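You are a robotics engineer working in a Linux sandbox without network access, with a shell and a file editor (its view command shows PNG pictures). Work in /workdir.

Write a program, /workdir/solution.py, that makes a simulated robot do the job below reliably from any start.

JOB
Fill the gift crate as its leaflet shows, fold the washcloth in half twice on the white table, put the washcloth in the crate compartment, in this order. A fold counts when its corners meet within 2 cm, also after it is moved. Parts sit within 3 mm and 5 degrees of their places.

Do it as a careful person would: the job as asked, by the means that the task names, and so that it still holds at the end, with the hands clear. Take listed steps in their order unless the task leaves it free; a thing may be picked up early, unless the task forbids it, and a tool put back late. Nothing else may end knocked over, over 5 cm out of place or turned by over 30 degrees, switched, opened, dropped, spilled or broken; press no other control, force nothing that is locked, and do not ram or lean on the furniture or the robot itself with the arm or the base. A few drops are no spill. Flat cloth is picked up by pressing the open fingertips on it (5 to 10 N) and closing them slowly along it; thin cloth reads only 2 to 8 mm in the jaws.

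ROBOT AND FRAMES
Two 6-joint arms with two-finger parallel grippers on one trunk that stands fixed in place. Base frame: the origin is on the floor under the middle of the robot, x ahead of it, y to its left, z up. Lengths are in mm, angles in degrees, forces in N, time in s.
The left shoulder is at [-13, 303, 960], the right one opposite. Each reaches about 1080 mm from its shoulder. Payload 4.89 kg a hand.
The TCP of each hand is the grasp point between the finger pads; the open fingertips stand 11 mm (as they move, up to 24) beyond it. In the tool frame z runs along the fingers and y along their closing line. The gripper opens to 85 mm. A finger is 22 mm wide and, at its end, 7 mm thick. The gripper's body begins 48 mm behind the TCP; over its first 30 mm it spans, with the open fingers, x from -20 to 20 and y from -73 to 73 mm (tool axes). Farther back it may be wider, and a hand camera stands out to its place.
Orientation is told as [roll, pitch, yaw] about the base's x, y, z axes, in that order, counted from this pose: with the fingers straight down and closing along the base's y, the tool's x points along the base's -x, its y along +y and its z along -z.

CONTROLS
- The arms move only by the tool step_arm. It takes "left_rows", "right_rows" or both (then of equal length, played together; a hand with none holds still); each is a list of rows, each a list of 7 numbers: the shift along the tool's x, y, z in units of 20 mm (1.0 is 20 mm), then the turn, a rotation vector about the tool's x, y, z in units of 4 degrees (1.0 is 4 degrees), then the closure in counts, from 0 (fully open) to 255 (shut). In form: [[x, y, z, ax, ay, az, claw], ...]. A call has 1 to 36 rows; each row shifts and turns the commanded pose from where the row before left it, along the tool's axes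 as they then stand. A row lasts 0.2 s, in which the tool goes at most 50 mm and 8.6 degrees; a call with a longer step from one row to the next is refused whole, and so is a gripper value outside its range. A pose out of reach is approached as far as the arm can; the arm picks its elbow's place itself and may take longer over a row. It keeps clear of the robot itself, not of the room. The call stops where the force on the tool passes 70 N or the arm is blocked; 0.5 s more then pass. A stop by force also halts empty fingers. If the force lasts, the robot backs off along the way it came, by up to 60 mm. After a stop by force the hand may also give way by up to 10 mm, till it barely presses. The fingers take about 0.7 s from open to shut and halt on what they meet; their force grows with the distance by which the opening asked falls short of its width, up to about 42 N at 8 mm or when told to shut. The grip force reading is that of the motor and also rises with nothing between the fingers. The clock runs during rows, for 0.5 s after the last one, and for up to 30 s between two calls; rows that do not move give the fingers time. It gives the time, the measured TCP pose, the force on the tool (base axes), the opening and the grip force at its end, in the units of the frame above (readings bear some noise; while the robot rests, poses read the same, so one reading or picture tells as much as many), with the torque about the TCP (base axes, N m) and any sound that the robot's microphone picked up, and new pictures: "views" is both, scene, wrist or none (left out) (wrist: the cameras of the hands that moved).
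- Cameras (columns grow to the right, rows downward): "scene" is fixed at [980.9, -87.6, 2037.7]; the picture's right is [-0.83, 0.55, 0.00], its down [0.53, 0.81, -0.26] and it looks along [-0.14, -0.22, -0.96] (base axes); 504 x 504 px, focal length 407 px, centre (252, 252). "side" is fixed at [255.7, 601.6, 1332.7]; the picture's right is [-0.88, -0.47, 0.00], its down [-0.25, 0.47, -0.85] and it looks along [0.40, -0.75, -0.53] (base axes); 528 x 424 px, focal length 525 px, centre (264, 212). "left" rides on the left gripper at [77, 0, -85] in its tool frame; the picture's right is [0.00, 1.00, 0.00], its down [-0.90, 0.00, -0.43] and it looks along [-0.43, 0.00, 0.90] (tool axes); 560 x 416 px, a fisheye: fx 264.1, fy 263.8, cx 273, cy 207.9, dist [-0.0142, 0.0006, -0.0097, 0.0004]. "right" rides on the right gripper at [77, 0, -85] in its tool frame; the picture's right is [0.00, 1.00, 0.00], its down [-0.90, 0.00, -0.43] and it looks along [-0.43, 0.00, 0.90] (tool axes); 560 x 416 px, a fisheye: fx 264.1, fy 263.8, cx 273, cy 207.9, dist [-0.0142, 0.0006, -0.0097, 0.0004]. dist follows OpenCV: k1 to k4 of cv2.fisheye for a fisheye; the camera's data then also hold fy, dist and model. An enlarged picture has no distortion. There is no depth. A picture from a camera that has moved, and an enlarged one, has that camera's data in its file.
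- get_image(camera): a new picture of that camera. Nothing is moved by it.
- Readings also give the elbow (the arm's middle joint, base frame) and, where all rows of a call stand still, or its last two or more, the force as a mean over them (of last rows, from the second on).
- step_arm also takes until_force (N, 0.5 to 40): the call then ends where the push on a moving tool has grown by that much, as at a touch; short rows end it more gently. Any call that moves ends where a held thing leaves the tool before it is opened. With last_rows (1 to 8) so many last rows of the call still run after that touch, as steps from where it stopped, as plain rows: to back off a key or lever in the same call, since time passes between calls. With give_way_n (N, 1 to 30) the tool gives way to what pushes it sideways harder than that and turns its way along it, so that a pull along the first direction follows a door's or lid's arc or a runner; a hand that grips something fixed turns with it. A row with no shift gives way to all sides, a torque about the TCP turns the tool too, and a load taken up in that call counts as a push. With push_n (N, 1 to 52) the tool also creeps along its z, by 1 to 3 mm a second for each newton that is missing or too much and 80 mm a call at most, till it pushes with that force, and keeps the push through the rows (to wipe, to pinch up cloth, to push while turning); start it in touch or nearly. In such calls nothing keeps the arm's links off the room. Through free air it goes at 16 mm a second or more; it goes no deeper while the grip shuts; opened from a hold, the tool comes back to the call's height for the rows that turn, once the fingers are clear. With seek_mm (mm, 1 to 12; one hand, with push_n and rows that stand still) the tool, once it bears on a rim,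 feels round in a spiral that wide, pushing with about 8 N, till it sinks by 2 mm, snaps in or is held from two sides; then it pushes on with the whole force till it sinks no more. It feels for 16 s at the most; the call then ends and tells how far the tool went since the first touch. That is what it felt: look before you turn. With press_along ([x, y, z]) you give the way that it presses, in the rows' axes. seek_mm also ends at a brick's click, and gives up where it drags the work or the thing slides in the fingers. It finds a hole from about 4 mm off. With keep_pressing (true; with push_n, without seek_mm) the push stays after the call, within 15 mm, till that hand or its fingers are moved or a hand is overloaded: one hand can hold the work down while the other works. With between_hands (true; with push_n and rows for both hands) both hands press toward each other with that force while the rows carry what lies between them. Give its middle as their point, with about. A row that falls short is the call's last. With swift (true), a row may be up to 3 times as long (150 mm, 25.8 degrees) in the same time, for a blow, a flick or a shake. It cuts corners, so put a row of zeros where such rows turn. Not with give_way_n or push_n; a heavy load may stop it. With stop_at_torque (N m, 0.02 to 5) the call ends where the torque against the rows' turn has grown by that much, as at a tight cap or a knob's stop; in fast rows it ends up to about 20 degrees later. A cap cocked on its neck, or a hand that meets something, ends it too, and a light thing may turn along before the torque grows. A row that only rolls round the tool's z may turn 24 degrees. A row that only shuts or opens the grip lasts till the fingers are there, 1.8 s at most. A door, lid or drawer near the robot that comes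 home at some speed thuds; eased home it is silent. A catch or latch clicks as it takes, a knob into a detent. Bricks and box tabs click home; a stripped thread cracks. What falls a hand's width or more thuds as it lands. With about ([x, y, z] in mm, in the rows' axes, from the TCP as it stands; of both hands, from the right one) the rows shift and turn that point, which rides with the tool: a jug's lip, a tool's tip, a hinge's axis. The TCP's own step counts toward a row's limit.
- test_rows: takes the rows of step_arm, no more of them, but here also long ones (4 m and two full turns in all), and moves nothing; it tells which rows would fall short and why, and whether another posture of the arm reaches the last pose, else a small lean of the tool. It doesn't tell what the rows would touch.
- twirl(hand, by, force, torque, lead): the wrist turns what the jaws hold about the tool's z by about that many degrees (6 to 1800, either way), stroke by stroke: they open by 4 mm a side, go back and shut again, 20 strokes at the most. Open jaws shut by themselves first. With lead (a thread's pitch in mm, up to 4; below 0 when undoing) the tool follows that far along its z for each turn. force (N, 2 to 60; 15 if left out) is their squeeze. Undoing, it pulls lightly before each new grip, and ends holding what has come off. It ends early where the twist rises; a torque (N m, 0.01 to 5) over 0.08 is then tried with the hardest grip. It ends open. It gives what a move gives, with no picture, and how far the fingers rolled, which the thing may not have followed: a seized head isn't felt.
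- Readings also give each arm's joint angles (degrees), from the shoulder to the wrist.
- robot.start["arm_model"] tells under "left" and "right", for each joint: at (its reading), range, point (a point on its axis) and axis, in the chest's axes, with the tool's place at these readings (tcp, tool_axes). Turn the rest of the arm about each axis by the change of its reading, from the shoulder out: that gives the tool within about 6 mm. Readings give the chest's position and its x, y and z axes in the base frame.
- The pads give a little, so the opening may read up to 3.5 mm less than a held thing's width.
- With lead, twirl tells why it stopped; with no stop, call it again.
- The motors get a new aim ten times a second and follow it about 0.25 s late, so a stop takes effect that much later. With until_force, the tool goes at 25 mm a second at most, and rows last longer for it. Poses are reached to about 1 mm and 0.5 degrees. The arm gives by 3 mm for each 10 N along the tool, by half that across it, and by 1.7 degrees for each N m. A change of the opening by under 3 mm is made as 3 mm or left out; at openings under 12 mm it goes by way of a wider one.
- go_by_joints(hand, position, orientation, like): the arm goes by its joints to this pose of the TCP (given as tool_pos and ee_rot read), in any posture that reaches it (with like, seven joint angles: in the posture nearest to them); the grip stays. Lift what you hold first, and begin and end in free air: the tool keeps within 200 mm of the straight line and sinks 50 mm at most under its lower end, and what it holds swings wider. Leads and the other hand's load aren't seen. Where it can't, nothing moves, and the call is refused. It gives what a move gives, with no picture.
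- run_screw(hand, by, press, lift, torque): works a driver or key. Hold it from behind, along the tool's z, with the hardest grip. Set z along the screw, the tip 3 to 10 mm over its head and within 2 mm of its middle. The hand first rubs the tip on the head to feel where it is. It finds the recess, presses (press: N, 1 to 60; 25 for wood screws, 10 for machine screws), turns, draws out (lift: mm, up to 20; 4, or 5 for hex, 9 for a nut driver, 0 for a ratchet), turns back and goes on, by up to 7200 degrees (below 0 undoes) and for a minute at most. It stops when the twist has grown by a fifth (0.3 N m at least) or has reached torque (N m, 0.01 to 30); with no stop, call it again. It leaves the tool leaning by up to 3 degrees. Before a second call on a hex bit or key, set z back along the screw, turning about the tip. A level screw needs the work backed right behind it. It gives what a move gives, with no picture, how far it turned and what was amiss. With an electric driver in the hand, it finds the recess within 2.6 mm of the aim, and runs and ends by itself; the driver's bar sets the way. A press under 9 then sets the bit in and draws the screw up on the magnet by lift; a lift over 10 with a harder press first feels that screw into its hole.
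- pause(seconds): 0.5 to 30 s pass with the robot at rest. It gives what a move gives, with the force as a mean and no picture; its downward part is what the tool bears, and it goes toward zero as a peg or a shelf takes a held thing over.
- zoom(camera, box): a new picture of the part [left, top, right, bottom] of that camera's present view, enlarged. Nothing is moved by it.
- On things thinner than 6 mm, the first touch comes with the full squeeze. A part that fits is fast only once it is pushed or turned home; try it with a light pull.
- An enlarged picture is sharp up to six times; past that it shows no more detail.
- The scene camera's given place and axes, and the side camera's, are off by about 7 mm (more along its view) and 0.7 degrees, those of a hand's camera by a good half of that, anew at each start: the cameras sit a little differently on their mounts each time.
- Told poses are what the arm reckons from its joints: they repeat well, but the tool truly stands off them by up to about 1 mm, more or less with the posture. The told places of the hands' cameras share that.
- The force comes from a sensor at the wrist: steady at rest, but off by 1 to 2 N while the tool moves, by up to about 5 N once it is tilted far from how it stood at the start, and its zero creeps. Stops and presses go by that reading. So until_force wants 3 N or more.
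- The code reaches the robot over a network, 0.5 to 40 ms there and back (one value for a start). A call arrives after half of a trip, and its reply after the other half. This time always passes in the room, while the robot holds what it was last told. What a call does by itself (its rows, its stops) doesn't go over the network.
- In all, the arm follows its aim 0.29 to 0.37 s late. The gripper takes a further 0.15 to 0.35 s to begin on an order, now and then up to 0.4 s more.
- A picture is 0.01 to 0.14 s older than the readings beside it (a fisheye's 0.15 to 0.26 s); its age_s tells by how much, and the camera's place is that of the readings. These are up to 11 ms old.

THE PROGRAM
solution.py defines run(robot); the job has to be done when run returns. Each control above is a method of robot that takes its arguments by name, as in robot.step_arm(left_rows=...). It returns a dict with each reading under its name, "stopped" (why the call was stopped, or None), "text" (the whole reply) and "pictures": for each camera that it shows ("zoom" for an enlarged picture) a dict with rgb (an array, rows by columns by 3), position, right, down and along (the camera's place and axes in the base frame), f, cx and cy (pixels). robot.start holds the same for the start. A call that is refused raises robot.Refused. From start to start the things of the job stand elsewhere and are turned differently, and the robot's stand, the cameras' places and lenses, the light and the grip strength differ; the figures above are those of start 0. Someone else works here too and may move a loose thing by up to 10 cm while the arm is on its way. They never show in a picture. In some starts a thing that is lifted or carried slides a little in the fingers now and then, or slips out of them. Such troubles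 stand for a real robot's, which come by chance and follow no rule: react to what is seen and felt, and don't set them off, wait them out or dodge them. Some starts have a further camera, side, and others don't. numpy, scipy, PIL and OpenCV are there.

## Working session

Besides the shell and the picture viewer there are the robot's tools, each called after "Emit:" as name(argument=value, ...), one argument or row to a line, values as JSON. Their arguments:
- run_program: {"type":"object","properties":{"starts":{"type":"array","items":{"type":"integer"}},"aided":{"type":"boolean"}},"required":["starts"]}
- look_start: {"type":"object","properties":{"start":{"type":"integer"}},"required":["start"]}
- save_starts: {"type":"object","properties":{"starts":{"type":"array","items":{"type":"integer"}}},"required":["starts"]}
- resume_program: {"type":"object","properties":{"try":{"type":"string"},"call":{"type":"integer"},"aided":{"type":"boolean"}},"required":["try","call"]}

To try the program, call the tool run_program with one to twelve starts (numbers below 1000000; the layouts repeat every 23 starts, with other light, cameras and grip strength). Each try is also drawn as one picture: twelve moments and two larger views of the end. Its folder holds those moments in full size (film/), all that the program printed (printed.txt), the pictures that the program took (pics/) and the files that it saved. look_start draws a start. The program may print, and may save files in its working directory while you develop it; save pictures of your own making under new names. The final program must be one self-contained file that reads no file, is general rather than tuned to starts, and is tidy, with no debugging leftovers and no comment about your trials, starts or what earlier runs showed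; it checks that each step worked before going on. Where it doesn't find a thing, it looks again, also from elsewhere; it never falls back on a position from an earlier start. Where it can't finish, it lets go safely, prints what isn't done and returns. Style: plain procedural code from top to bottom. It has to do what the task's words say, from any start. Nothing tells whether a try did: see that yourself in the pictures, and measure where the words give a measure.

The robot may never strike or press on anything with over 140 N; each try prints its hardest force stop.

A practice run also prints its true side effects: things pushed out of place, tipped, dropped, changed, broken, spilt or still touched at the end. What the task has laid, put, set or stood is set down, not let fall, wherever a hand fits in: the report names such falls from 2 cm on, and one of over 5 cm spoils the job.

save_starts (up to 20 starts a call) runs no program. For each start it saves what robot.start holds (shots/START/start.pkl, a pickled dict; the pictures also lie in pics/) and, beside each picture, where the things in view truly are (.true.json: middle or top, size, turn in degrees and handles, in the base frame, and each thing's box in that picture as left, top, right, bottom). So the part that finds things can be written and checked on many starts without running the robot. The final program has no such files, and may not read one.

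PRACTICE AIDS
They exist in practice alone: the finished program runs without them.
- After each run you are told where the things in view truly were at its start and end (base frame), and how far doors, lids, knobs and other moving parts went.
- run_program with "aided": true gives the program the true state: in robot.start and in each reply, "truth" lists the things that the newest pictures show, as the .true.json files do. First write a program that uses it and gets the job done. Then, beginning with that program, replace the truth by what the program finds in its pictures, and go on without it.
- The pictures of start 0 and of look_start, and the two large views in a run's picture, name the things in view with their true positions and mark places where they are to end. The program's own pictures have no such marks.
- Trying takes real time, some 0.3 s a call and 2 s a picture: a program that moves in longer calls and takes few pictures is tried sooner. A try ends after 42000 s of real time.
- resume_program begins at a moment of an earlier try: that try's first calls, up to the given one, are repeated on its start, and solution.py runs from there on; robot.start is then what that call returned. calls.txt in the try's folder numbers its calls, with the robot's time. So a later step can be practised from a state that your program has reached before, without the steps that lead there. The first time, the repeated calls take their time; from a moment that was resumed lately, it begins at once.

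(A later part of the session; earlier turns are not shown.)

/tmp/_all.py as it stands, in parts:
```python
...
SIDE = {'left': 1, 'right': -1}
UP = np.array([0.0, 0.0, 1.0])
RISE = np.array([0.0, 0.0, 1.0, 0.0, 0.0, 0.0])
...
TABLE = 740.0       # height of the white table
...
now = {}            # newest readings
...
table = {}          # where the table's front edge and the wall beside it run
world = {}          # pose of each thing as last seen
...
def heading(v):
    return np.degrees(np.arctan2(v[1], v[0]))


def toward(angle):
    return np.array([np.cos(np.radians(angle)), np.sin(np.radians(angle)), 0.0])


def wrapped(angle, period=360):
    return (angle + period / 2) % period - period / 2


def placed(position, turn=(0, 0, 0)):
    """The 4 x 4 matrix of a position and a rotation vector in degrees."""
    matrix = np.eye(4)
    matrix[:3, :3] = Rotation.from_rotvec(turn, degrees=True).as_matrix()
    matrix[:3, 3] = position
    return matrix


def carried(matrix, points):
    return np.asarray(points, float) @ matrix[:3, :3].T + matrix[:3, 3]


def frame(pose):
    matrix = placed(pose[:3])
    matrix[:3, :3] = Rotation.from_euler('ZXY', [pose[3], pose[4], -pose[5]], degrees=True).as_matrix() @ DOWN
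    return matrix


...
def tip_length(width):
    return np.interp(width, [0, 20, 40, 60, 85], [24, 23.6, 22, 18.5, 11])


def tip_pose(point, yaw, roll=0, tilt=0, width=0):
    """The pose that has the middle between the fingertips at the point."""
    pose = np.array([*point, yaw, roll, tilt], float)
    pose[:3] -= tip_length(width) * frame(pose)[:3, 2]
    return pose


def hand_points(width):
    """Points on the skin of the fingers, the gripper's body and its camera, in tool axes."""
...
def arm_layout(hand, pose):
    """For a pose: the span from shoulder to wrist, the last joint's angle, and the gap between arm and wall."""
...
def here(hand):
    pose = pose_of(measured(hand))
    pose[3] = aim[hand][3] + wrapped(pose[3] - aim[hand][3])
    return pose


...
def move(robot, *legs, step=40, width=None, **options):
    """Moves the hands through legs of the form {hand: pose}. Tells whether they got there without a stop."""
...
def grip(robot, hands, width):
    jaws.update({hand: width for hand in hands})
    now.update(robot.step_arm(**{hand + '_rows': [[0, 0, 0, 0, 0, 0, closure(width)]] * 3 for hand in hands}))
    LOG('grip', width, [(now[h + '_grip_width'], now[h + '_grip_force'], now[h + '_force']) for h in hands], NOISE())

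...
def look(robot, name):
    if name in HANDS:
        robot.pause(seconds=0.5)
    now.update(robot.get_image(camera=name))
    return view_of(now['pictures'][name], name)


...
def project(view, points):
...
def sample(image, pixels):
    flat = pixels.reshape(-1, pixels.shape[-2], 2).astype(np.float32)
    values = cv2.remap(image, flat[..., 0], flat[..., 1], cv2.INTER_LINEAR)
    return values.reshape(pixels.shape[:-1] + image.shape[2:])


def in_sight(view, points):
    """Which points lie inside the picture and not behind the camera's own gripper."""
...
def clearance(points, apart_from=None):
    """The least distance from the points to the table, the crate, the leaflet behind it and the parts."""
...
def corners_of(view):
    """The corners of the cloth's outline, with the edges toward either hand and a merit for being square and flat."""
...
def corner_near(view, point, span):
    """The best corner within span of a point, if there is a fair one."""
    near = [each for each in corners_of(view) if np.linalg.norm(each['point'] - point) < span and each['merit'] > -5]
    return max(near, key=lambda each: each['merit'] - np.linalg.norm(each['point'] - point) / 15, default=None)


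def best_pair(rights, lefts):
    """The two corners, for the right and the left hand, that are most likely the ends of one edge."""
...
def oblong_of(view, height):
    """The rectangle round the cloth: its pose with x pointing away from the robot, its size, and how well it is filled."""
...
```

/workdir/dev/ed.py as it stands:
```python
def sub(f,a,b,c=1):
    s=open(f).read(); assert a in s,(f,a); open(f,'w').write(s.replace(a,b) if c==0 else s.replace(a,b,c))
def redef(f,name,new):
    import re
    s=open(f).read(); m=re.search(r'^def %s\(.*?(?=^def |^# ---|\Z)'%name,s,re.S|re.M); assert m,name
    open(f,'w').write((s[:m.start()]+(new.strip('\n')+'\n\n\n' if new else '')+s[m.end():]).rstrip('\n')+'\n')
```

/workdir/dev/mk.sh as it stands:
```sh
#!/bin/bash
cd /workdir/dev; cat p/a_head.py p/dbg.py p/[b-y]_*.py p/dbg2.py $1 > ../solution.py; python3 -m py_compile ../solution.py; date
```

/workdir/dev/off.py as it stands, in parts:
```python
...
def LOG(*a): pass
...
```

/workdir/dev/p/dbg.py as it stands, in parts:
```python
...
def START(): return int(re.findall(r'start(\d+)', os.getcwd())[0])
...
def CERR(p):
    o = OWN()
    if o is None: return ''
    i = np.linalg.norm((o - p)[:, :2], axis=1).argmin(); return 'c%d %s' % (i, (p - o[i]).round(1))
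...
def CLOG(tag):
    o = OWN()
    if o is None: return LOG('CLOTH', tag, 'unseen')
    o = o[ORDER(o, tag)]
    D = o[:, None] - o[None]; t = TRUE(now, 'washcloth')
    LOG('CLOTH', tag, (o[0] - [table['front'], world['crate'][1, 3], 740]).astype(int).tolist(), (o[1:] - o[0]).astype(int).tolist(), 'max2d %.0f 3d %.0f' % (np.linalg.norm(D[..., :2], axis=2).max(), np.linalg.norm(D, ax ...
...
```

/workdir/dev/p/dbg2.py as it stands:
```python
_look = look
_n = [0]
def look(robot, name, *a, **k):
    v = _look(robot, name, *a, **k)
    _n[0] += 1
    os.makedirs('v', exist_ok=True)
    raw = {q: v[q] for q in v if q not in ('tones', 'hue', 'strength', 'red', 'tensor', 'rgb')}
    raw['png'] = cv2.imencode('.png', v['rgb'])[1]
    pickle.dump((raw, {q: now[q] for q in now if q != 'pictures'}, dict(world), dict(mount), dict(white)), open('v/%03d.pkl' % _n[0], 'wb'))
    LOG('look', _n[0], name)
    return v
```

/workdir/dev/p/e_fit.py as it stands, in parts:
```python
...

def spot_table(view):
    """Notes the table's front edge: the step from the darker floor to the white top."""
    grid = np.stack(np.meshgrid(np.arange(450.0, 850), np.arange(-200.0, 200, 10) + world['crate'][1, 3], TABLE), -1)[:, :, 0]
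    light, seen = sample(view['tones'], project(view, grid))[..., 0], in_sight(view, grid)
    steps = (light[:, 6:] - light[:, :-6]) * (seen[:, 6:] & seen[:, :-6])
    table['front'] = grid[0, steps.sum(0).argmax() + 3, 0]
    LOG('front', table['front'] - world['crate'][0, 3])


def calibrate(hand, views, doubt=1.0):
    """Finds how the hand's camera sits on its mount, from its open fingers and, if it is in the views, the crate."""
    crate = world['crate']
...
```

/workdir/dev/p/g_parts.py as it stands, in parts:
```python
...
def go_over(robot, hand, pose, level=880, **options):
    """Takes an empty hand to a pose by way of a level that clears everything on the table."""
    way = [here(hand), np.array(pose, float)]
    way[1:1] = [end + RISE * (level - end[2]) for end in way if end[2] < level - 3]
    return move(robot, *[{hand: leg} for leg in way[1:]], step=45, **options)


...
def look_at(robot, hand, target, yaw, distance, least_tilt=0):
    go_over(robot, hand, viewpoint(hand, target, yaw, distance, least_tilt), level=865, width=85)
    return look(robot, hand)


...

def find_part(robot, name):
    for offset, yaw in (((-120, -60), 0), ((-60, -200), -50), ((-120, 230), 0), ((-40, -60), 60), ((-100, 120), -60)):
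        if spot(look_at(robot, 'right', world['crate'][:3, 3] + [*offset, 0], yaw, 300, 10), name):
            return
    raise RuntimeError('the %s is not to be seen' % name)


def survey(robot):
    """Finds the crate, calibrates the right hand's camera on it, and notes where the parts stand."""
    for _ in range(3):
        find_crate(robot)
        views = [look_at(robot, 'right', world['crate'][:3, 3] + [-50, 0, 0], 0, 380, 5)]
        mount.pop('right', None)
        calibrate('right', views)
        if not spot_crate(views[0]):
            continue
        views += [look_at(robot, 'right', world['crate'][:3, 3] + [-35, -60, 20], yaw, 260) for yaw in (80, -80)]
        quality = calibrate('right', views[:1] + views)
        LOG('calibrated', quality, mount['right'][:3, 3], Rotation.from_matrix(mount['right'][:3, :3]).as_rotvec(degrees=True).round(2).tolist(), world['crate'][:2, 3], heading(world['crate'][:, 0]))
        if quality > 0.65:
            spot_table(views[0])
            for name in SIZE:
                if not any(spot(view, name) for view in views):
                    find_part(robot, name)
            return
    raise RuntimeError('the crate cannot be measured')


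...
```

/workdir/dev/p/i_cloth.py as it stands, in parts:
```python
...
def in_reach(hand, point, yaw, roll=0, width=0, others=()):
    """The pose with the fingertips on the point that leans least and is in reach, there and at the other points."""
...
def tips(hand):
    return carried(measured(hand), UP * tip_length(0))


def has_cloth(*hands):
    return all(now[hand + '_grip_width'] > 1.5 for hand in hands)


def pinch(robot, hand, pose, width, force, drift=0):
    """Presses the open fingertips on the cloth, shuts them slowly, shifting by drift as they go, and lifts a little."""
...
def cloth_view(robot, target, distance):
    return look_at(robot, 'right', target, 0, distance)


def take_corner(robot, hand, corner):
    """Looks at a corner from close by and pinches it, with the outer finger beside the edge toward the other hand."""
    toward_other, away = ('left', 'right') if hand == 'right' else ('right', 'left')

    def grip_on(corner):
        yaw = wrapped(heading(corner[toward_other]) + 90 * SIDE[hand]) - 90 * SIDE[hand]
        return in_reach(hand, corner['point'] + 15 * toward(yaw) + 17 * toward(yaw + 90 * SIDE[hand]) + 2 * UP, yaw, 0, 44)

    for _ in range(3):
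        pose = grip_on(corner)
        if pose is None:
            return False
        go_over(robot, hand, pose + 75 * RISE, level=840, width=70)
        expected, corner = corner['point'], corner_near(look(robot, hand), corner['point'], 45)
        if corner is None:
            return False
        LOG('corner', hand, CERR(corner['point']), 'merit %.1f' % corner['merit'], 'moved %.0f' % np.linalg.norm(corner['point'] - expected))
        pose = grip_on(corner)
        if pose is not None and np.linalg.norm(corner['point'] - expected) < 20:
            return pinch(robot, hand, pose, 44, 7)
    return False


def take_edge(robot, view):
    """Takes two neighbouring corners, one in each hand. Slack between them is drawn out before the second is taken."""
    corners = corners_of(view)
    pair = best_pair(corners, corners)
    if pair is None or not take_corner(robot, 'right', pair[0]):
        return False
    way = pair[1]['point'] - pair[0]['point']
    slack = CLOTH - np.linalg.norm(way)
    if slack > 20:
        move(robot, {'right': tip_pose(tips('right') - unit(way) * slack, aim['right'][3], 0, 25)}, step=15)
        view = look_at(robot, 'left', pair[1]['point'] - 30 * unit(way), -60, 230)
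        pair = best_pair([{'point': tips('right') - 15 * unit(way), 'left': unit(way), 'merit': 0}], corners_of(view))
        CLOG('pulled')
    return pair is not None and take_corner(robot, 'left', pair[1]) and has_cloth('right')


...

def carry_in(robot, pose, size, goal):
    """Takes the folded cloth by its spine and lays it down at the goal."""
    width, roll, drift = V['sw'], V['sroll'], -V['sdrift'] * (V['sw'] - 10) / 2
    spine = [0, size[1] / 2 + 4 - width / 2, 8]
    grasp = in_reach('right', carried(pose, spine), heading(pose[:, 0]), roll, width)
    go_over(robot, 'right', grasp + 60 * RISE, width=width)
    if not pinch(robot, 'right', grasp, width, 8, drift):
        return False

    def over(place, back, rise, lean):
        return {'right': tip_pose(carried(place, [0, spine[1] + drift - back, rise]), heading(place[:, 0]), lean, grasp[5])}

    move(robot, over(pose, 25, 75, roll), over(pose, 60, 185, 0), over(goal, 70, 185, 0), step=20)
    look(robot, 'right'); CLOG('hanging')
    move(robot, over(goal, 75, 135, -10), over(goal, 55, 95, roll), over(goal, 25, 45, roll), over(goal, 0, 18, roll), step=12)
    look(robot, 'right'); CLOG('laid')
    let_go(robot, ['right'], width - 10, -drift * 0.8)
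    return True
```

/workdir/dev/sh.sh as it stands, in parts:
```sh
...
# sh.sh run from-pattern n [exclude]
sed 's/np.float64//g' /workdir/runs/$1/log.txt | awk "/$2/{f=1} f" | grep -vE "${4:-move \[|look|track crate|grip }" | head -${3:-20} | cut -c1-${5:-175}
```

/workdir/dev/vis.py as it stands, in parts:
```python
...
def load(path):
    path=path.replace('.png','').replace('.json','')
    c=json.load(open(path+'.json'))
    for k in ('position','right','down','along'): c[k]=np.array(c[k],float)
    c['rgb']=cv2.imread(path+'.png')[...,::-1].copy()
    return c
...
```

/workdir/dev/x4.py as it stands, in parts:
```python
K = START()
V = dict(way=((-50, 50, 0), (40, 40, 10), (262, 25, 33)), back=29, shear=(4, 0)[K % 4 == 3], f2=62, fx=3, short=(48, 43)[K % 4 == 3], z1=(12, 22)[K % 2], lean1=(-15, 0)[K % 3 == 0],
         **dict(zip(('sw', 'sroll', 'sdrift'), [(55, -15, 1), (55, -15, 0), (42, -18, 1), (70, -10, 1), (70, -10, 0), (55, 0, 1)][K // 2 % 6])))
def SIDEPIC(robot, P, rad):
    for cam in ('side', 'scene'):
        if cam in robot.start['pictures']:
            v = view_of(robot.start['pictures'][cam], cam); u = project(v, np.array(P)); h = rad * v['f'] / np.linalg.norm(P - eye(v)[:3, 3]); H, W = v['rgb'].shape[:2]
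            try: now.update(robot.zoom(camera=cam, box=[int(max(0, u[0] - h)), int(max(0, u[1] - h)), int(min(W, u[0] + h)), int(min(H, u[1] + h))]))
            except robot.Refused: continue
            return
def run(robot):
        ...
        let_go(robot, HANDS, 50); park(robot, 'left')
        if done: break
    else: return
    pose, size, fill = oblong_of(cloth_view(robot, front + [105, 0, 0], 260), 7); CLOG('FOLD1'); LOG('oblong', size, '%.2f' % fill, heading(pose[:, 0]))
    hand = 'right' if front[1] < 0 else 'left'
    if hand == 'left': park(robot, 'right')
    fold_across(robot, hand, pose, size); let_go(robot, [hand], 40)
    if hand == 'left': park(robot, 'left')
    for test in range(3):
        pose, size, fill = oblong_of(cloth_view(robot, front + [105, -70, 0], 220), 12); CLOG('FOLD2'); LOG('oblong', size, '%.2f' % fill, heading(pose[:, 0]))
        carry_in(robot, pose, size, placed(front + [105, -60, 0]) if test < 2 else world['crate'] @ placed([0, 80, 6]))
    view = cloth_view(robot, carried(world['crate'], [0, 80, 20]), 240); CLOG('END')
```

```bash
cd /workdir; python3 - <<'E'
import pickle
s=pickle.load(open('shots/0/start.pkl','rb'))
for h in ('left','right'):
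    m=s['arm_model'][h]
    print(h,[ (j['at'],j['range']) for j in m['joints']] if 'joints' in m else m)
E
grep -n "" runs/015_start2/log.txt | sed 's/np.float64//g' | awk '/CLOTH seen/{f=1} f' | grep -v look | head -16 | cut -c1-200
```

```text
left {'at': [31.87, 24.97, 0.0, 69.0, 93.87, 89.99, 31.89], 'range': [[-170.0, 170.0], [-95.0, 112.0], [0.0, 0.0], [2.0, 164.0], [-66.0, 273.0], [-170.0, 170.0], [-175.0, 175.0]], 'point': [[60.0, 420.0, 0.0], [-12.9, 302.8, 0.0], [-12.9, 302.8, 0.0], [208.7, 319.3, 385.3], [540.8, 112.9, 358.1], [473.8, 5.0, 358.1], [558.6, -47.7, 257.9]], 'axis': [[0.0, 0.0, -1.0], [0.5279, 0.8493, 0.0], [0.0, 0.0, 0.0], [0.5279, 0.8493, 0.0], [-0.5279, -0.8493, 0.0], [0.8493, -0.5279, -0.0018], [0.0016, -0.0009, 1.0]], 'slides': [False, False, False, False, False, False, False], 'tcp': [558.3, -47.6, 115.9], 'tool_axes': [[-1.0, -0.0004, 0.0016], [-0.0004, 1.0, 0.0009], [-0.0016, 0.0009, -1.0]]}
right {'at': [-39.21, -18.32, 0.0, 123.15, 104.87, 90.02, -39.18], 'range': [[-170.0, 170.0], [-95.0, 112.0], [0.0, 0.0], [2.0, 164.0], [-66.0, 273.0], [-170.0, 170.0], [-175.0, 175.0]], 'point': [[60.0, -420.0, 0.0], [147.2, -313.1, 0.0], [147.2, -313.1, 0.0], [-39.1, -330.1, 403.5], [254.5, -569.7, 303.1], [334.8, -471.3, 303.1], [412.3, -534.6, 203.2]], 'axis': [[0.0, 0.0, 1.0], [0.6322, 0.7748, 0.0], [0.0, 0.0, 0.0], [0.6322, 0.7748, 0.0], [-0.6322, -0.7748, 0.0], [-0.7748, 0.6322, -0.0005], [0.0002, -0.0006, -1.0]], 'slides': [False, False, False, False, False, False, False], 'tcp': [412.4, -534.6, 61.1], 'tool_axes': [[-1.0, 0.0005, -0.0002], [0.0005, 1.0, -0.0006], [0.0002, -0.0006, -1.0]]}
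59:71.4 CLOTH seen [298, 458, 10] [[-11, -92, -7], [-203, 48, -7], [-21, 112, -6]] max2d 238 3d 238 open 0.35 top 56.0
60:75.5 move [('r', [730.1, 230.0, 844.4, 43.5, 0.0, 15.0], [-0.1, 0.5, 0.2, 0.1, 0.1, 0.0], [0.2, 0.3, 0.2], [-0.07, 0.02, 0.05], 70.3)]   
62:75.5 corner right c2 [-2.  -2.2  1. ] merit -2.4 moved 2
63:77.7 move [('r', [732.0, 232.7, 799.4, 48.6, 0.0, 15.0], [0.0, 0.3, -0.2, -0.1, 0.0, -0.0], [0.2, 0.5, 0.1], [-0.09, 0.04, 0.05], 44.3)]   
64:78.8 move [('r', [732.0, 232.7, 772.4, 48.6, 0.0, 15.0], [-0.8, 0.0, -0.0, -0.1, 0.0, -0.1], [0.3, 1.1, 0.5], [-0.2, 0.05, 0.04], 44.3)]   
65:83.2 pinched right [736.6 237.4   6.9] tilt 15.0 yaw 49 4.4 
66:84.2 move [('r', [732.4, 232.8, 790.1, 48.5, -0.3, 15.0], [-0.9, -0.2, -4.5, 0.1, -0.1, 0.0], [0.4, 0.0, -0.9], [-0.01, 0.04, 0.06], 4.4)]   
67:86.0 move [('r', [649.9, 201.9, 784.2, 48.5, 0.0, 25.0], [0.7, 0.1, 0.6, 0.2, 0.3, -0.2], [0.7, 0.8, 0.3], [-0.17, 0.11, 0.08], 4.4)]   
68:89.5 move [('l', [877.0, 275.8, 881.2, -60.0, 0.0, 0.0], [-0.2, 1.5, 1.5, 0.1, 0.3, -0.2], [-0.6, -0.9, 1.2], [0.11, -0.1, -0.02], 85.3)]   
70:89.5 CLOTH pulled [295, 445, 28] [[-71, -97, -25], [-269, 21, -10], [-47, 145, -24]] max2d 270 3d 270 open 0.52 top 58.0
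71:93.5 grip 50 [(50.4, 0.1, [-0.1, -0.7, 1.2]), (50.0, 0.1, [0.8, 1.0, 0.0])] 
72:94.8 move [('l', [877.2, 276.3, 906.7, -59.9, 0.3, -0.2], [0.0, 0.1, -0.5, 0.0, 0.0, 0.0], [-0.9, 0.6, -0.1], [-0.1, -0.14, 0.0], 50.4), ('r', [649.6, 201.7, 809.5, 48.8, 0.2, 24.8], [0.2, 0.0, 0.4
73:95.8 move [('l', [877.2, 276.3, 906.7, -59.9, 0.3, -0.2], [0.3, -0.3, 0.3, 0.0, 0.0, 0.0], [-0.2, 0.3, 0.5], [-0.05, -0.02, 0.0], 50.4), ('r', [649.6, 201.7, 865.0, 48.8, 0.2, 24.8], [0.0, -0.4, 0.
74:98.6 move [('l', [480.0, 427.1, 1000.0, -30.0, 0.0, 0.0], [-0.1, 0.8, -0.7, -0.1, -0.5, 0.2], [0.6, 0.1, 0.1], [-0.03, 0.08, 0.0], 85.3)]   
75:100.8 move [('r', [726.5, 97.1, 977.8, 0.0, 0.0, 10.0], [0.2, -0.4, -0.9, -0.1, 0.4, -0.2], [0.0, 1.6, -0.8], [-0.24, -0.01, -0.04], 84.8)]   
77:100.8 CLOTH seen [295, 445, 28] [[-71, -97, -25], [-296, 42, -25], [-45, 145, -24]] max2d 299 3d 300 open 0.55 top 58.0
```

```bash
cd /workdir/dev; cp -r p /tmp/p_015; python3 - <<'E'
from ed import *
f='p/i_cloth.py'
redef(f,'take_corner','''
def corner_grip(hand, corner):
    """The pose for pinching a corner, with the outer finger beside the edge toward the other hand."""
    edge = wrapped(heading(corner['left' if hand == 'right' else 'right']) + 90 * SIDE[hand]) - 90 * SIDE[hand]
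    point = corner['point'] + 15 * toward(edge) + 17 * toward(edge + 90 * SIDE[hand]) + 2 * UP
    poses = (in_reach(hand, point, edge + turn, 0, 44) for turn in (0, 10, -10, 20, -20, 30, -30))
    return next((pose for pose in poses if pose is not None), None)


def within_reach(hand, corners):
    return [corner for corner in corners if corner_grip(hand, corner) is not None]


def take_corner(robot, hand, corner):
    """Looks at a corner from close by and pinches it."""
    for _ in range(3):
        pose = corner_grip(hand, corner)
        if pose is None or not go_over(robot, hand, pose + 75 * RISE, level=840, width=70):
            return False
        expected, corner = corner['point'], corner_near(look(robot, hand), corner['point'], 45)
        if corner is None:
            return False
        LOG('corner', hand, CERR(corner['point']), 'merit %.1f' % corner['merit'], 'moved %.0f' % np.linalg.norm(corner['point'] - expected))
        pose = corner_grip(hand, corner)
        if pose is not None and np.linalg.norm(corner['point'] - expected) < 20:
            return pinch(robot, hand, pose, 44, 7)
    return False
''')
sub(f,"pair = best_pair(corners, corners)","pair = best_pair(within_reach('right', corners), within_reach('left', corners))")
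sub(f,"'merit': 0}], corners_of(view))","'merit': 0}], within_reach('left', corners_of(view)))")
redef(f,'carry_in','''
def push_out(robot, hand, pose, size):
    """Pushes the folded cloth toward the robot till its open side stands out over the table's front edge."""
    start = carried(pose, [size[0] / 2 + 30, 0, 2])
    end = np.array([table['front'] - V['over'] + size[0] + 7, start[1], start[2]])
    first = in_reach(hand, start, heading(pose[:, 0]), 0, 85)
    go_over(robot, hand, first + 45 * RISE, width=85)
    last = first + [*(end - start), -first[3], 0, 0]
    return move(robot, {hand: first}, {hand: last}, {hand: last + [10, 0, 10, 0, 0, 0]}, {hand: last + [10, 0, 60, 0, 0, 0]}, step=10)


def scoop_pose(point, lean, width, turn=0):
    """The right hand's pose, pointing forward, with the lower fingertip's pad at the point."""
    pose = tip_pose(point, 90 + turn, -lean, 0, width)
    return pose - [*frame(pose)[:3, 1] * width / 2, 0, 0, 0]


def clamp(robot, y):
    """Gets the lower finger under the overhanging side of the folded cloth and shuts on all its layers."""
    edge = np.array([table['front'], y, TABLE])
    go_over(robot, 'right', scoop_pose(edge + [-75, 0, -25], 80, 75), level=900, width=75)
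    look(robot, 'right'); CLOG('before clamp')
    move(robot, {'right': scoop_pose(edge + [-6, 0, -25], 80, 75)}, {'right': scoop_pose(edge + [-4, 0, 3], 80, 75)}, step=14)
    move(robot, {'right': scoop_pose(edge + [-4, 0, 3], 80, 45)}, step=5, width=45)
    move(robot, {'right': scoop_pose(edge + [V['adv'], 0, 8], V['cl'], 45)}, step=5)
    look(robot, 'right'); CLOG('scooped')
    for width in (33, 21, 0):
        move(robot, {'right': scoop_pose(edge + [V['adv'], 0, 8], V['cl'], max(width, 10))}, step=3, width=width)
    grip(robot, ['right'], 0)
    CLOG('clamped'); LOG('width', now['right_grip_width'], now['right_force'])
    return has_cloth('right')


def lay_in(robot, goal):
    """Lifts the clamped cloth and lays it down from the far side of the goal toward the robot."""
    def at(x, z):
        return {'right': scoop_pose(carried(goal, [x, 0, z]), V['rl'], 10, heading(goal[:, 0]))}

    start = here('right')
    move(robot, {'right': start + [35, 0, 70, 0, 0, 0]}, {'right': start + [85, 0, 185, 0, 0, 0]}, step=20)
    move(robot, at(V['x0'], 195), step=30)
    look(robot, 'right'); CLOG('hanging'); SIDEPIC(robot, tips('right') - 60 * UP, 130)
    move(robot, at(V['x0'], 125), at(V['x0'] - 25, 88), at(-25, 52), at(-48, V['zr']), step=10)
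    look(robot, 'right'); CLOG('laid'); SIDEPIC(robot, goal[:3, 3] + 30 * UP, 130)
    low = scoop_pose(carried(goal, [-48, 0, V['zr']]), V['rl'], 36, heading(goal[:, 0]))
    move(robot, {'right': low}, step=4, width=36)
    back = np.array([*frame(low)[:3, 2], 0, 0, 0])
    move(robot, {'right': low - 45 * back}, {'right': low - 60 * back + 60 * RISE}, step=8)
''')
f='p/e_fit.py'
redef(f,'spot_table','''
def spot_table(view):
    """Notes the table's front edge: the step from the darker floor to the white top. Tells whether it is plain."""
    x, y = np.meshgrid(np.arange(-420.0, -110), np.arange(100.0, 400, 10))
    grid = world['crate'][:3, 3] + np.stack([x, y, 0 * x], -1)
    light, seen = sample(view['tones'], project(view, grid))[..., 0], in_sight(view, grid)
    steps = np.median((light[:, 4:] - light[:, :-4]) * (seen[:, 4:] & seen[:, :-4]), axis=0)
    table['front'] = grid[0, steps.argmax() + 2, 0]
    LOG('front', table['front'] - world['crate'][0, 3], 'step %.2f' % steps.max())
    return steps.max() > 0.05
''')
sub('p/g_parts.py',"            spot_table(views[0])\n","")
sub('p/g_parts.py',"                    find_part(robot, name)\n            return","                    find_part(robot, name)\n            spot_table(look_at(robot, 'right', world['crate'][:3, 3] + [-220, 250, 0], 0, 300))\n            return")
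s=open('x4.py').read()
s=s[s.index('def SIDEPIC'):s.index('    for test in range(3)')]
s='''K = START()
V = dict(way=((-50, 50, 0), (40, 40, 10), (262, 25, 33)), back=29, shear=5, f2=62, fx=(3, 0)[K % 2], short=52, z1=12, lean1=0)
TESTS = [dict(over=35, adv=0, cl=45, rl=45, x0=45, zr=28, dy=0), dict(over=35, adv=-3, cl=80, rl=45, x0=45, zr=28, dy=0), dict(over=42, adv=4, cl=45, rl=45, x0=60, zr=28, dy=-22),
         dict(over=35, adv=4, cl=35, rl=35, x0=60, zr=20, dy=0), dict(over=42, adv=0, cl=60, rl=45, x0=30, zr=28, dy=0), dict(over=30, adv=0, cl=55, rl=40, x0=45, zr=24, dy=-22)]
'''+s+'''    for test in range(2):
        V.update(TESTS[(K + test * (1 + K // 6)) % 6]); LOG('TEST', TESTS[(K + test * (1 + K // 6)) % 6])
        pose, size, fill = oblong_of(cloth_view(robot, front + [105, -70, 0], 220), 12); CLOG('FOLD2'); LOG('oblong', size, '%.2f' % fill, heading(pose[:, 0]))
        push_out(robot, 'right', pose, size)
        pose, size, fill = oblong_of(cloth_view(robot, front + [10, -70, 0], 220), 12); CLOG('PUSHED'); LOG('oblong', size, '%.2f' % fill, heading(pose[:, 0]), 'near %.0f' % (pose[0, 3] - size[0] / 2 - front[0]))
        if not clamp(robot, pose[1, 3] + V['dy']): return
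        lay_in(robot, (placed(front + [105, -70, 0]) if test < 1 else world['crate'] @ placed([0, 80, 6])) @ placed([0, V['dy'], 0]))
    view = cloth_view(robot, carried(world['crate'], [0, 80, 20]), 240); CLOG('END')
'''
open('x4.py','w').write(s)
E
./mk.sh x4.py; python3 - <<'E'
exec(open('/workdir/dev/off.py').read())
p=scoop_pose(np.array([620,0,740.]),80,75); print(p); print(frame(p)); print(carried(frame(p),[[0,37.5,tip_length(75)],[0,-37.5,tip_length(75)]]))
world['crate']=placed([875,-267,740])
print(arm_layout('right',p))
p=scoop_pose(np.array([875-48,-187,774.]),45,36); print(p,arm_layout('right',p)); H=carried(frame(p),hand_points(36)); print(clearance(H))
for rl,zr in((35,20),(40,24),(45,28)):
  for w in (10,36):
    p=scoop_pose(np.array([875-48,-187,746.+zr]),rl,w); H=carried(frame(p),hand_points(w)); print(rl,w,clearance(H))
E
```

```text
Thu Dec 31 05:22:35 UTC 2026
[612.72   0.   779.36  90.   -80.     0.  ]
[[ -0.    -0.17   0.98 612.72]
 [ -1.    -0.    -0.     0.  ]
 [  0.    -0.98  -0.17 779.36]
 [  0.     0.     0.     1.  ]]
[[620.     0.   740.  ]
 [633.02   0.   813.86]]
(np.float64(539.7125492071114), np.float64(-51.615615022995456), np.float64(400.33523328876714))
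[ 823.95 -187.    802.51   90.    -45.      0.  ] (np.float64(554.4352776955899), np.float64(-80.68762234289701), np.float64(188.24817848980638))
11.864677317578305
35 10 12.192928423626729
35 36 12.192928423626729
40 10 11.941259240955665
40 36 11.941259240955665
45 10 11.864677317578414
45 36 11.864677317578305
```

```bash
cd /workdir/dev; sed -i 's/^K = START()$/K = START() % 23/' x4.py; ./mk.sh x4.py
```

```text
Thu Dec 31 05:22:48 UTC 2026
```

Emit:
run_program(
  starts=[23,24,25,26,27,28,29,30,31,32,33,34],
  aided=true,
)

```text
start 23: the program ran to its end; ended at 287 s after 174 calls; force stops 0; side effects: none; picture: runs/016_start23/film.png
truly, at the start (base frame, mm): bamboo soap dish middle [684.0, -185.0, 750.0], turned 104.0 degrees; honey soap middle [850.0, -731.0, 752.0], turned -32.0 degrees; bath salts jar middle [703.0, -341.0, 768.0], turned 4.0 degrees; pink bath tablet middle [732.0, -722.0, 752.0], turned -116.0 degrees; bath oil vial middle [708.0, -474.0, 772.0], turned 135.0 degrees; washcloth middle [859.0, -31.0, 758.0], its own corners [[918.0, 10.0, 743.0], [956.0, -85.0, 743.0], [727.0, -36.0, 743.0], [871.0, 104.0, 743.0]], 36% lying open; white table top [980.0, -272.0, 740.0], turned -90.0 degrees; crate compartment top [875.0, -388.0, 746.0], turned -90.0 degrees
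truly, at the end (base frame, mm): bamboo soap dish middle [835.0, -542.0, 762.0], turned 90.0 degrees; honey soap middle [850.0, -731.0, 752.0], turned -32.0 degrees; bath salts jar middle [921.0, -526.0, 780.0], turned 8.0 degrees; pink bath tablet middle [732.0, -722.0, 752.0], turned -116.0 degrees; bath oil vial middle [708.0, -474.0, 772.0], turned 135.0 degrees; washcloth middle [863.0, -385.0, 758.0], its own corners [[803.0, -447.0, 770.0], [790.0, -441.0, 749.0], [806.0, -455.0, 754.0], [808.0, -464.0, 763.0]], 28% lying open; white table top [980.0, -272.0, 740.0], turned -90.0 degrees; crate compartment top [875.0, -387.0, 746.0], turned -90.0 degrees; gift crate middle [875.0, -467.0, 757.0], turned -90.0 degrees; gift set leaflet middle [1169.0, -301.0, 873.0], turned -84.0 degrees

start 24: the program crashed; ended at 47 s after 27 calls; force stops 0; side effects: none; picture: runs/016_start24/film.png
truly, at the start (base frame, mm): bamboo soap dish middle [736.0, -215.0, 750.0], turned -86.0 degrees; honey soap middle [703.0, -386.0, 752.0], turned -83.0 degrees; bath salts jar middle [862.0, -731.0, 768.0], turned 65.0 degrees; pink bath tablet middle [744.0, -728.0, 752.0], turned 180.0 degrees; bath oil vial middle [688.0, -492.0, 772.0], turned 118.0 degrees; washcloth middle [779.0, 17.0, 756.0], its own corners [[854.0, 31.0, 745.0], [850.0, -79.0, 743.0], [650.0, 73.0, 743.0], [846.0, 132.0, 744.0]], 39% lying open; white table top [980.0, -272.0, 740.0], turned -90.0 degrees; crate compartment top [875.0, -388.0, 746.0], turned -90.0 degrees; gift crate middle [875.0, -467.0, 757.0], turned -90.0 degrees
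truly, at the end (base frame, mm): bamboo soap dish middle [830.0, -541.0, 766.0], turned 92.0 degrees; honey soap middle [703.0, -386.0, 752.0], turned -83.0 degrees; bath salts jar middle [862.0, -731.0, 768.0], turned 65.0 degrees; pink bath tablet middle [744.0, -728.0, 752.0], turned 180.0 degrees; bath oil vial middle [688.0, -492.0, 772.0], turned 118.0 degrees; washcloth middle [779.0, 17.0, 756.0], its own corners [[854.0, 31.0, 745.0], [850.0, -79.0, 743.0], [650.0, 73.0, 743.0], [846.0, 132.0, 744.0]], 39% lying open; white table top [980.0, -272.0, 740.0], turned -90.0 degrees; crate compartment top [875.0, -388.0, 746.0], turned -90.0 degrees; gift crate middle [875.0, -467.0, 757.0], turned -90.0 degrees; batch card middle [790.0, 390.0, 890.0], turned -87.0 degrees
Traceback (most recent call last):
  File "solution.py", line 1228, in run
    if world[name][1, 3] > world['crate'][1, 3] + 90 and (name != 'soap' or 'dish' in seated): put_part(robot, name)
                                                                                               ~~~~~~~~^^^^^^^^^^^^^
  File "solution.py", line 921, in put_part
    if shift_part(robot, name) and check_seat(robot, name):
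       ~~~~~~~~~~^^^^^^^^^^^^^
  File "solution.py", line 873, in shift_part
    tool, spin, width, stopover = approach(robot, name)
                                  ~~~~~~~~^^^^^^^^^^^^^
  File "solution.py", line 831, in approach
    raise RuntimeError('the %s cannot be reached' % name)
RuntimeError: the dish cannot be reached

start 25: the program ran to its end; ended at 266 s after 155 calls; force stops 0; side effects: none; picture: runs/016_start25/film.png
truly, at the start (base frame, mm): bamboo soap dish middle [779.0, -6.0, 750.0], turned 65.0 degrees; honey soap middle [695.0, -178.0, 752.0], turned -125.0 degrees; bath salts jar middle [666.0, -364.0, 768.0], turned 46.0 degrees; pink bath tablet middle [660.0, -441.0, 752.0], turned -105.0 degrees; bath oil vial middle [741.0, -455.0, 772.0], turned 100.0 degrees; washcloth middle [834.0, 189.0, 758.0], its own corners [[918.0, 191.0, 750.0], [907.0, 99.0, 743.0], [715.0, 240.0, 743.0], [897.0, 303.0, 744.0]], 35% lying open; white table top [980.0, -72.0, 740.0], turned -90.0 degrees; crate compartment top [875.0, -188.0, 746.0], turned -90.0 degrees; gift crate middle [875.0, -267.0, 757.0], turned -90.0 degrees
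truly, at the end (base frame, mm): bamboo soap dish middle [835.0, -341.0, 762.0], turned 90.0 degrees; honey soap middle [695.0, -178.0, 752.0], turned -125.0 degrees; bath salts jar middle [666.0, -364.0, 768.0], turned 46.0 degrees; pink bath tablet middle [660.0, -441.0, 752.0], turned -105.0 degrees; bath oil vial middle [741.0, -455.0, 772.0], turned 100.0 degrees; washcloth middle [852.0, -191.0, 757.0], its own corners [[786.0, -243.0, 770.0], [784.0, -249.0, 749.0], [784.0, -258.0, 755.0], [787.0, -260.0, 765.0]], 27% lying open; white table top [980.0, -72.0, 740.0], turned -90.0 degrees; crate compartment top [875.0, -188.0, 746.0], turned -90.0 degrees; gift crate middle [875.0, -267.0, 757.0], turned -90.0 degrees; gift set leaflet middle [1103.0, -200.0, 873.0], turned -93.0 degrees; batch card middle [790.0, 590.0, 890.0], turned -87.0 degrees

start 26: the program ran to its end; ended at 131 s after 72 calls; force stops 0; side effects: none; picture: runs/016_start26/film.png
truly, at the start (base frame, mm): bamboo soap dish middle [696.0, -9.0, 750.0], turned -51.0 degrees; honey soap middle [706.0, -205.0, 752.0], turned 1.0 degrees; bath salts jar middle [701.0, -286.0, 768.0], turned -41.0 degrees; pink bath tablet middle [784.0, -519.0, 752.0], turned -50.0 degrees; bath oil vial middle [723.0, -437.0, 772.0], turned 60.0 degrees; washcloth middle [840.0, 161.0, 756.0], its own corners [[928.0, 138.0, 743.0], [894.0, 48.0, 743.0], [711.0, 232.0, 743.0], [927.0, 267.0, 743.0]], 43% lying open; white table top [980.0, -72.0, 740.0], turned -90.0 degrees; crate compartment top [875.0, -188.0, 746.0], turned -90.0 degrees
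truly, at the end (base frame, mm): bamboo soap dish middle [839.0, -342.0, 762.0], turned -90.0 degrees; honey soap middle [706.0, -205.0, 752.0], turned 1.0 degrees; bath salts jar middle [701.0, -286.0, 768.0], turned -41.0 degrees; pink bath tablet middle [784.0, -519.0, 752.0], turned -50.0 degrees; bath oil vial middle [723.0, -437.0, 772.0], turned 60.0 degrees; washcloth middle [840.0, 161.0, 756.0], its own corners [[928.0, 138.0, 743.0], [894.0, 48.0, 743.0], [711.0, 232.0, 743.0], [927.0, 267.0, 743.0]], 43% lying open; white table top [980.0, -72.0, 740.0], turned -90.0 degrees; crate compartment top [877.0, -189.0, 746.0], turned -90.0 degrees; batch card middle [790.0, 590.0, 890.0], turned -87.0 degrees; gift set leaflet middle [1150.0, -96.0, 873.0], turned -104.0 degrees; gift crate middle [878.0, -268.0, 757.0], turned -90.0 degrees

start 27: the program ran to its end; ended at 266 s after 157 calls; force stops 0; side effects: none; picture: runs/016_start27/film.png
truly, at the start (base frame, mm): bamboo soap dish middle [666.0, 27.0, 750.0], turned 88.0 degrees; honey soap middle [707.0, -218.0, 752.0], turned 119.0 degrees; bath salts jar middle [694.0, -532.0, 768.0], turned -173.0 degrees; pink bath tablet middle [710.0, -446.0, 752.0], turned -163.0 degrees; bath oil vial middle [657.0, -352.0, 772.0], turned -169.0 degrees; washcloth middle [802.0, 160.0, 758.0], its own corners [[859.0, 180.0, 743.0], [884.0, 75.0, 743.0], [663.0, 187.0, 744.0], [857.0, 279.0, 744.0]], 40% lying open; white table top [980.0, -72.0, 740.0], turned -90.0 degrees; crate compartment top [875.0, -188.0, 746.0], turned -90.0 degrees
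truly, at the end (base frame, mm): bamboo soap dish middle [836.0, -340.0, 762.0], turned -90.0 degrees; honey soap middle [707.0, -218.0, 752.0], turned 119.0 degrees; bath salts jar middle [694.0, -532.0, 768.0], turned -173.0 degrees; pink bath tablet middle [710.0, -446.0, 752.0], turned -163.0 degrees; bath oil vial middle [657.0, -352.0, 772.0], turned -169.0 degrees; washcloth middle [854.0, -189.0, 758.0], its own corners [[791.0, -243.0, 772.0], [784.0, -240.0, 761.0], [794.0, -259.0, 756.0], [792.0, -261.0, 765.0]], 28% lying open; white table top [980.0, -72.0, 740.0], turned -90.0 degrees; crate compartment top [875.0, -187.0, 746.0], turned -90.0 degrees; gift crate middle [875.0, -267.0, 757.0], turned -90.0 degrees; gift set leaflet middle [1161.0, -159.0, 873.0], turned -96.0 degrees; batch card middle [790.0, 590.0, 890.0], turned -87.0 degrees

start 28: the program ran to its end; ended at 260 s after 156 calls; force stops 0; side effects: none; picture: runs/016_start28/film.png
truly, at the start (base frame, mm): bamboo soap dish middle [764.0, -178.0, 750.0], turned -118.0 degrees; honey soap middle [771.0, -320.0, 752.0], turned -83.0 degrees; bath salts jar middle [773.0, -431.0, 768.0], turned 150.0 degrees; pink bath tablet middle [834.0, -576.0, 752.0], turned -141.0 degrees; bath oil vial middle [705.0, -284.0, 772.0], turned 5.0 degrees; washcloth middle [844.0, 84.0, 757.0], its own corners [[926.0, 101.0, 743.0], [926.0, -1.0, 743.0], [718.0, 132.0, 743.0], [895.0, 196.0, 744.0]], 36% lying open; white table top [1030.0, -122.0, 740.0], turned -90.0 degrees; crate compartment top [925.0, -238.0, 746.0], turned -90.0 degrees
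truly, at the end (base frame, mm): bamboo soap dish middle [885.0, -390.0, 762.0], turned 90.0 degrees; honey soap middle [771.0, -320.0, 752.0], turned -83.0 degrees; bath salts jar middle [773.0, -431.0, 768.0], turned 150.0 degrees; pink bath tablet middle [834.0, -576.0, 752.0], turned -141.0 degrees; bath oil vial middle [705.0, -284.0, 772.0], turned 5.0 degrees; washcloth middle [906.0, -237.0, 758.0], its own corners [[835.0, -288.0, 769.0], [842.0, -298.0, 749.0], [850.0, -311.0, 754.0], [840.0, -306.0, 762.0]], 28% lying open; white table top [1030.0, -122.0, 740.0], turned -90.0 degrees; crate compartment top [925.0, -236.0, 746.0], turned -90.0 degrees; gift crate middle [925.0, -316.0, 757.0], turned -90.0 degrees; gift set leaflet middle [1190.0, -287.0, 873.0], turned -86.0 degrees; batch card middle [840.0, 540.0, 890.0], turned -87.0 degrees

start 29: the program ran to its end; ended at 264 s after 156 calls; force stops 0; side effects: none; picture: runs/016_start29/film.png
truly, at the start (base frame, mm): bamboo soap dish middle [680.0, -5.0, 750.0], turned 1.0 degrees; honey soap middle [712.0, -303.0, 752.0], turned 154.0 degrees; bath salts jar middle [856.0, -491.0, 768.0], turned -9.0 degrees; pink bath tablet middle [734.0, -497.0, 752.0], turned 13.0 degrees; bath oil vial middle [656.0, -426.0, 772.0], turned 33.0 degrees; washcloth middle [884.0, 158.0, 760.0], its own corners [[962.0, 188.0, 743.0], [973.0, 87.0, 743.0], [755.0, 180.0, 743.0], [905.0, 290.0, 743.0]], 35% lying open; white table top [980.0, -72.0, 740.0], turned -90.0 degrees; crate compartment top [875.0, -188.0, 746.0], turned -90.0 degrees
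truly, at the end (base frame, mm): bamboo soap dish middle [834.0, -342.0, 762.0], turned -90.0 degrees; honey soap middle [712.0, -303.0, 752.0], turned 154.0 degrees; bath salts jar middle [856.0, -491.0, 768.0], turned -9.0 degrees; pink bath tablet middle [734.0, -497.0, 752.0], turned 13.0 degrees; bath oil vial middle [656.0, -426.0, 772.0], turned 33.0 degrees; washcloth middle [854.0, -189.0, 758.0], its own corners [[789.0, -248.0, 770.0], [791.0, -252.0, 749.0], [797.0, -263.0, 756.0], [794.0, -261.0, 764.0]], 27% lying open; white table top [980.0, -72.0, 740.0], turned -90.0 degrees; crate compartment top [875.0, -188.0, 746.0], turned -90.0 degrees; gift crate middle [875.0, -267.0, 757.0], turned -90.0 degrees; gift set leaflet middle [1091.0, -113.0, 873.0], turned -90.0 degrees; batch card middle [790.0, 590.0, 890.0], turned -87.0 degrees

start 30: the program ran to its end; ended at 302 s after 182 calls; force stops 0; side effects: none; picture: runs/016_start30/film.png
truly, at the start (base frame, mm): bamboo soap dish middle [710.0, -274.0, 750.0], turned -67.0 degrees; honey soap middle [707.0, -393.0, 752.0], turned 112.0 degrees; bath salts jar middle [705.0, -115.0, 768.0], turned 9.0 degrees; pink bath tablet middle [909.0, -632.0, 752.0], turned -88.0 degrees; bath oil vial middle [679.0, -479.0, 772.0], turned -107.0 degrees; washcloth middle [850.0, 43.0, 757.0], its own corners [[935.0, 75.0, 744.0], [955.0, -14.0, 743.0], [706.0, 34.0, 743.0], [869.0, 176.0, 744.0]], 42% lying open; white table top [980.0, -172.0, 740.0], turned -90.0 degrees; crate compartment top [875.0, -288.0, 746.0], turned -90.0 degrees
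truly, at the end (base frame, mm): bamboo soap dish middle [835.0, -441.0, 762.0], turned -91.0 degrees; honey soap middle [707.0, -393.0, 752.0], turned 112.0 degrees; bath salts jar middle [920.0, -427.0, 780.0], turned 13.0 degrees; pink bath tablet middle [909.0, -632.0, 752.0], turned -88.0 degrees; bath oil vial middle [679.0, -479.0, 772.0], turned -107.0 degrees; washcloth middle [883.0, -287.0, 759.0], its own corners [[824.0, -353.0, 770.0], [813.0, -347.0, 749.0], [829.0, -360.0, 755.0], [832.0, -366.0, 763.0]], 28% lying open; white table top [980.0, -172.0, 740.0], turned -90.0 degrees; crate compartment top [875.0, -288.0, 746.0], turned -90.0 degrees; gift crate middle [875.0, -367.0, 757.0], turned -90.0 degrees; gift set leaflet middle [1148.0, -398.0, 873.0], turned -93.0 degrees; batch card middle [790.0, 490.0, 890.0], turned -87.0 degrees

start 31: the program ran to its end; ended at 278 s after 165 calls; force stops 0; side effects: none; picture: runs/016_start31/film.png
truly, at the start (base frame, mm): bamboo soap dish middle [696.0, -109.0, 750.0], turned 131.0 degrees; honey soap middle [775.0, -635.0, 752.0], turned -77.0 degrees; bath salts jar middle [702.0, -294.0, 768.0], turned -76.0 degrees; pink bath tablet middle [715.0, -498.0, 752.0], turned -92.0 degrees; bath oil vial middle [730.0, -439.0, 772.0], turned -80.0 degrees; washcloth middle [835.0, 79.0, 757.0], its own corners [[912.0, 131.0, 746.0], [951.0, 40.0, 743.0], [694.0, 50.0, 743.0], [818.0, 208.0, 744.0]], 39% lying open; white table top [980.0, -172.0, 740.0], turned -90.0 degrees; crate compartment top [875.0, -288.0, 746.0], turned -90.0 degrees; gift crate middle [875.0, -367.0, 757.0], turned -90.0 degrees
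truly, at the end (base frame, mm): bamboo soap dish middle [835.0, -441.0, 762.0], turned 90.0 degrees; honey soap middle [775.0, -635.0, 752.0], turned -77.0 degrees; bath salts jar middle [702.0, -294.0, 768.0], turned -76.0 degrees; pink bath tablet middle [715.0, -498.0, 752.0], turned -92.0 degrees; bath oil vial middle [730.0, -439.0, 772.0], turned -80.0 degrees; washcloth middle [859.0, -283.0, 761.0], its own corners [[791.0, -340.0, 770.0], [813.0, -306.0, 758.0], [796.0, -351.0, 749.0], [796.0, -358.0, 758.0]], 28% lying open; white table top [980.0, -172.0, 740.0], turned -90.0 degrees; crate compartment top [875.0, -288.0, 746.0], turned -90.0 degrees; gift crate middle [875.0, -367.0, 757.0], turned -90.0 degrees; gift set leaflet middle [1148.0, -397.0, 873.0], turned -85.0 degrees; batch card middle [790.0, 490.0, 890.0], turned -87.0 degrees

start 32: the program ran to its end; ended at 265 s after 156 calls; force stops 0; side effects: none; picture: runs/016_start32/film.png
truly, at the start (base frame, mm): bamboo soap dish middle [702.0, 44.0, 750.0], turned -117.0 degrees; honey soap middle [708.0, -312.0, 752.0], turned -123.0 degrees; bath salts jar middle [814.0, -505.0, 768.0], turned -148.0 degrees; pink bath tablet middle [689.0, -520.0, 752.0], turned 158.0 degrees; bath oil vial middle [721.0, -440.0, 772.0], turned 78.0 degrees; washcloth middle [865.0, 165.0, 758.0], its own corners [[941.0, 203.0, 743.0], [966.0, 128.0, 751.0], [731.0, 161.0, 744.0], [889.0, 283.0, 744.0]], 35% lying open; white table top [980.0, -72.0, 740.0], turned -90.0 degrees; crate compartment top [875.0, -188.0, 746.0], turned -90.0 degrees; gift crate middle [875.0, -267.0, 757.0], turned -90.0 degrees
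truly, at the end (base frame, mm): bamboo soap dish middle [835.0, -342.0, 762.0], turned 91.0 degrees; honey soap middle [708.0, -312.0, 752.0], turned -123.0 degrees; bath salts jar middle [814.0, -505.0, 768.0], turned -148.0 degrees; pink bath tablet middle [689.0, -520.0, 752.0], turned 158.0 degrees; bath oil vial middle [721.0, -440.0, 772.0], turned 78.0 degrees; washcloth middle [863.0, -189.0, 758.0], its own corners [[793.0, -242.0, 770.0], [796.0, -250.0, 749.0], [806.0, -261.0, 755.0], [797.0, -259.0, 763.0]], 28% lying open; white table top [980.0, -72.0, 740.0], turned -90.0 degrees; crate compartment top [875.0, -188.0, 746.0], turned -90.0 degrees; gift crate middle [875.0, -268.0, 757.0], turned -90.0 degrees; gift set leaflet middle [1170.0, -187.0, 873.0], turned -83.0 degrees; batch card middle [790.0, 590.0, 890.0], turned -87.0 degrees

start 33: the program ran to its end; ended at 256 s after 153 calls; force stops 0; side effects: none; picture: runs/016_start33/film.png
truly, at the start (base frame, mm): bamboo soap dish middle [747.0, -119.0, 750.0], turned 70.0 degrees; honey soap middle [697.0, -323.0, 752.0], turned -118.0 degrees; bath salts jar middle [713.0, -663.0, 768.0], turned 114.0 degrees; pink bath tablet middle [681.0, -581.0, 752.0], turned -63.0 degrees; bath oil vial middle [711.0, -514.0, 772.0], turned -73.0 degrees; washcloth middle [888.0, 36.0, 758.0], its own corners [[974.0, 62.0, 747.0], [992.0, -8.0, 754.0], [752.0, 21.0, 744.0], [916.0, 152.0, 744.0]], 36% lying open; white table top [980.0, -172.0, 740.0], turned -90.0 degrees; crate compartment top [875.0, -288.0, 746.0], turned -90.0 degrees
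truly, at the end (base frame, mm): bamboo soap dish middle [834.0, -441.0, 762.0], turned -90.0 degrees; honey soap middle [697.0, -323.0, 752.0], turned -118.0 degrees; bath salts jar middle [713.0, -663.0, 768.0], turned 114.0 degrees; pink bath tablet middle [681.0, -581.0, 752.0], turned -63.0 degrees; bath oil vial middle [711.0, -514.0, 772.0], turned -73.0 degrees; washcloth middle [854.0, -286.0, 758.0], its own corners [[793.0, -346.0, 772.0], [783.0, -335.0, 762.0], [794.0, -359.0, 750.0], [798.0, -361.0, 763.0]], 28% lying open; white table top [980.0, -172.0, 740.0], turned -90.0 degrees; crate compartment top [874.0, -287.0, 746.0], turned -90.0 degrees; gift crate middle [875.0, -367.0, 757.0], turned -90.0 degrees; gift set leaflet middle [1150.0, -219.0, 873.0], turned -76.0 degrees; batch card middle [790.0, 490.0, 890.0], turned -87.0 degrees

start 34: the program ran to its end; ended at 313 s after 184 calls; force stops 1, the hardest at 125 N; side effects: none; picture: runs/016_start34/film.png
truly, at the start (base frame, mm): bamboo soap dish middle [712.0, -161.0, 750.0], turned 60.0 degrees; honey soap middle [726.0, -348.0, 752.0], turned 85.0 degrees; bath salts jar middle [710.0, -457.0, 768.0], turned 15.0 degrees; pink bath tablet middle [644.0, -447.0, 752.0], turned 179.0 degrees; bath oil vial middle [720.0, -634.0, 772.0], turned 53.0 degrees; washcloth middle [864.0, 34.0, 757.0], its own corners [[938.0, 84.0, 743.0], [978.0, -5.0, 743.0], [736.0, 22.0, 743.0], [834.0, 168.0, 743.0]], 37% lying open; white table top [980.0, -172.0, 740.0], turned -90.0 degrees; crate compartment top [875.0, -288.0, 746.0], turned -90.0 degrees
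truly, at the end (base frame, mm): bamboo soap dish middle [838.0, -444.0, 762.0], turned -89.0 degrees; honey soap middle [726.0, -348.0, 752.0], turned 85.0 degrees; bath salts jar middle [710.0, -457.0, 768.0], turned 15.0 degrees; pink bath tablet middle [644.0, -447.0, 752.0], turned 179.0 degrees; bath oil vial middle [720.0, -634.0, 772.0], turned 53.0 degrees; washcloth middle [861.0, -292.0, 758.0], its own corners [[796.0, -349.0, 770.0], [787.0, -351.0, 749.0], [810.0, -366.0, 755.0], [801.0, -364.0, 762.0]], 27% lying open; white table top [980.0, -172.0, 740.0], turned -90.0 degrees; crate compartment top [873.0, -290.0, 746.0], turned -89.0 degrees; gift crate middle [875.0, -370.0, 757.0], turned -89.0 degrees; gift set leaflet middle [1163.0, -195.0, 873.0], turned -81.0 degrees; batch card middle [790.0, 490.0, 890.0], turned -87.0 degrees
```

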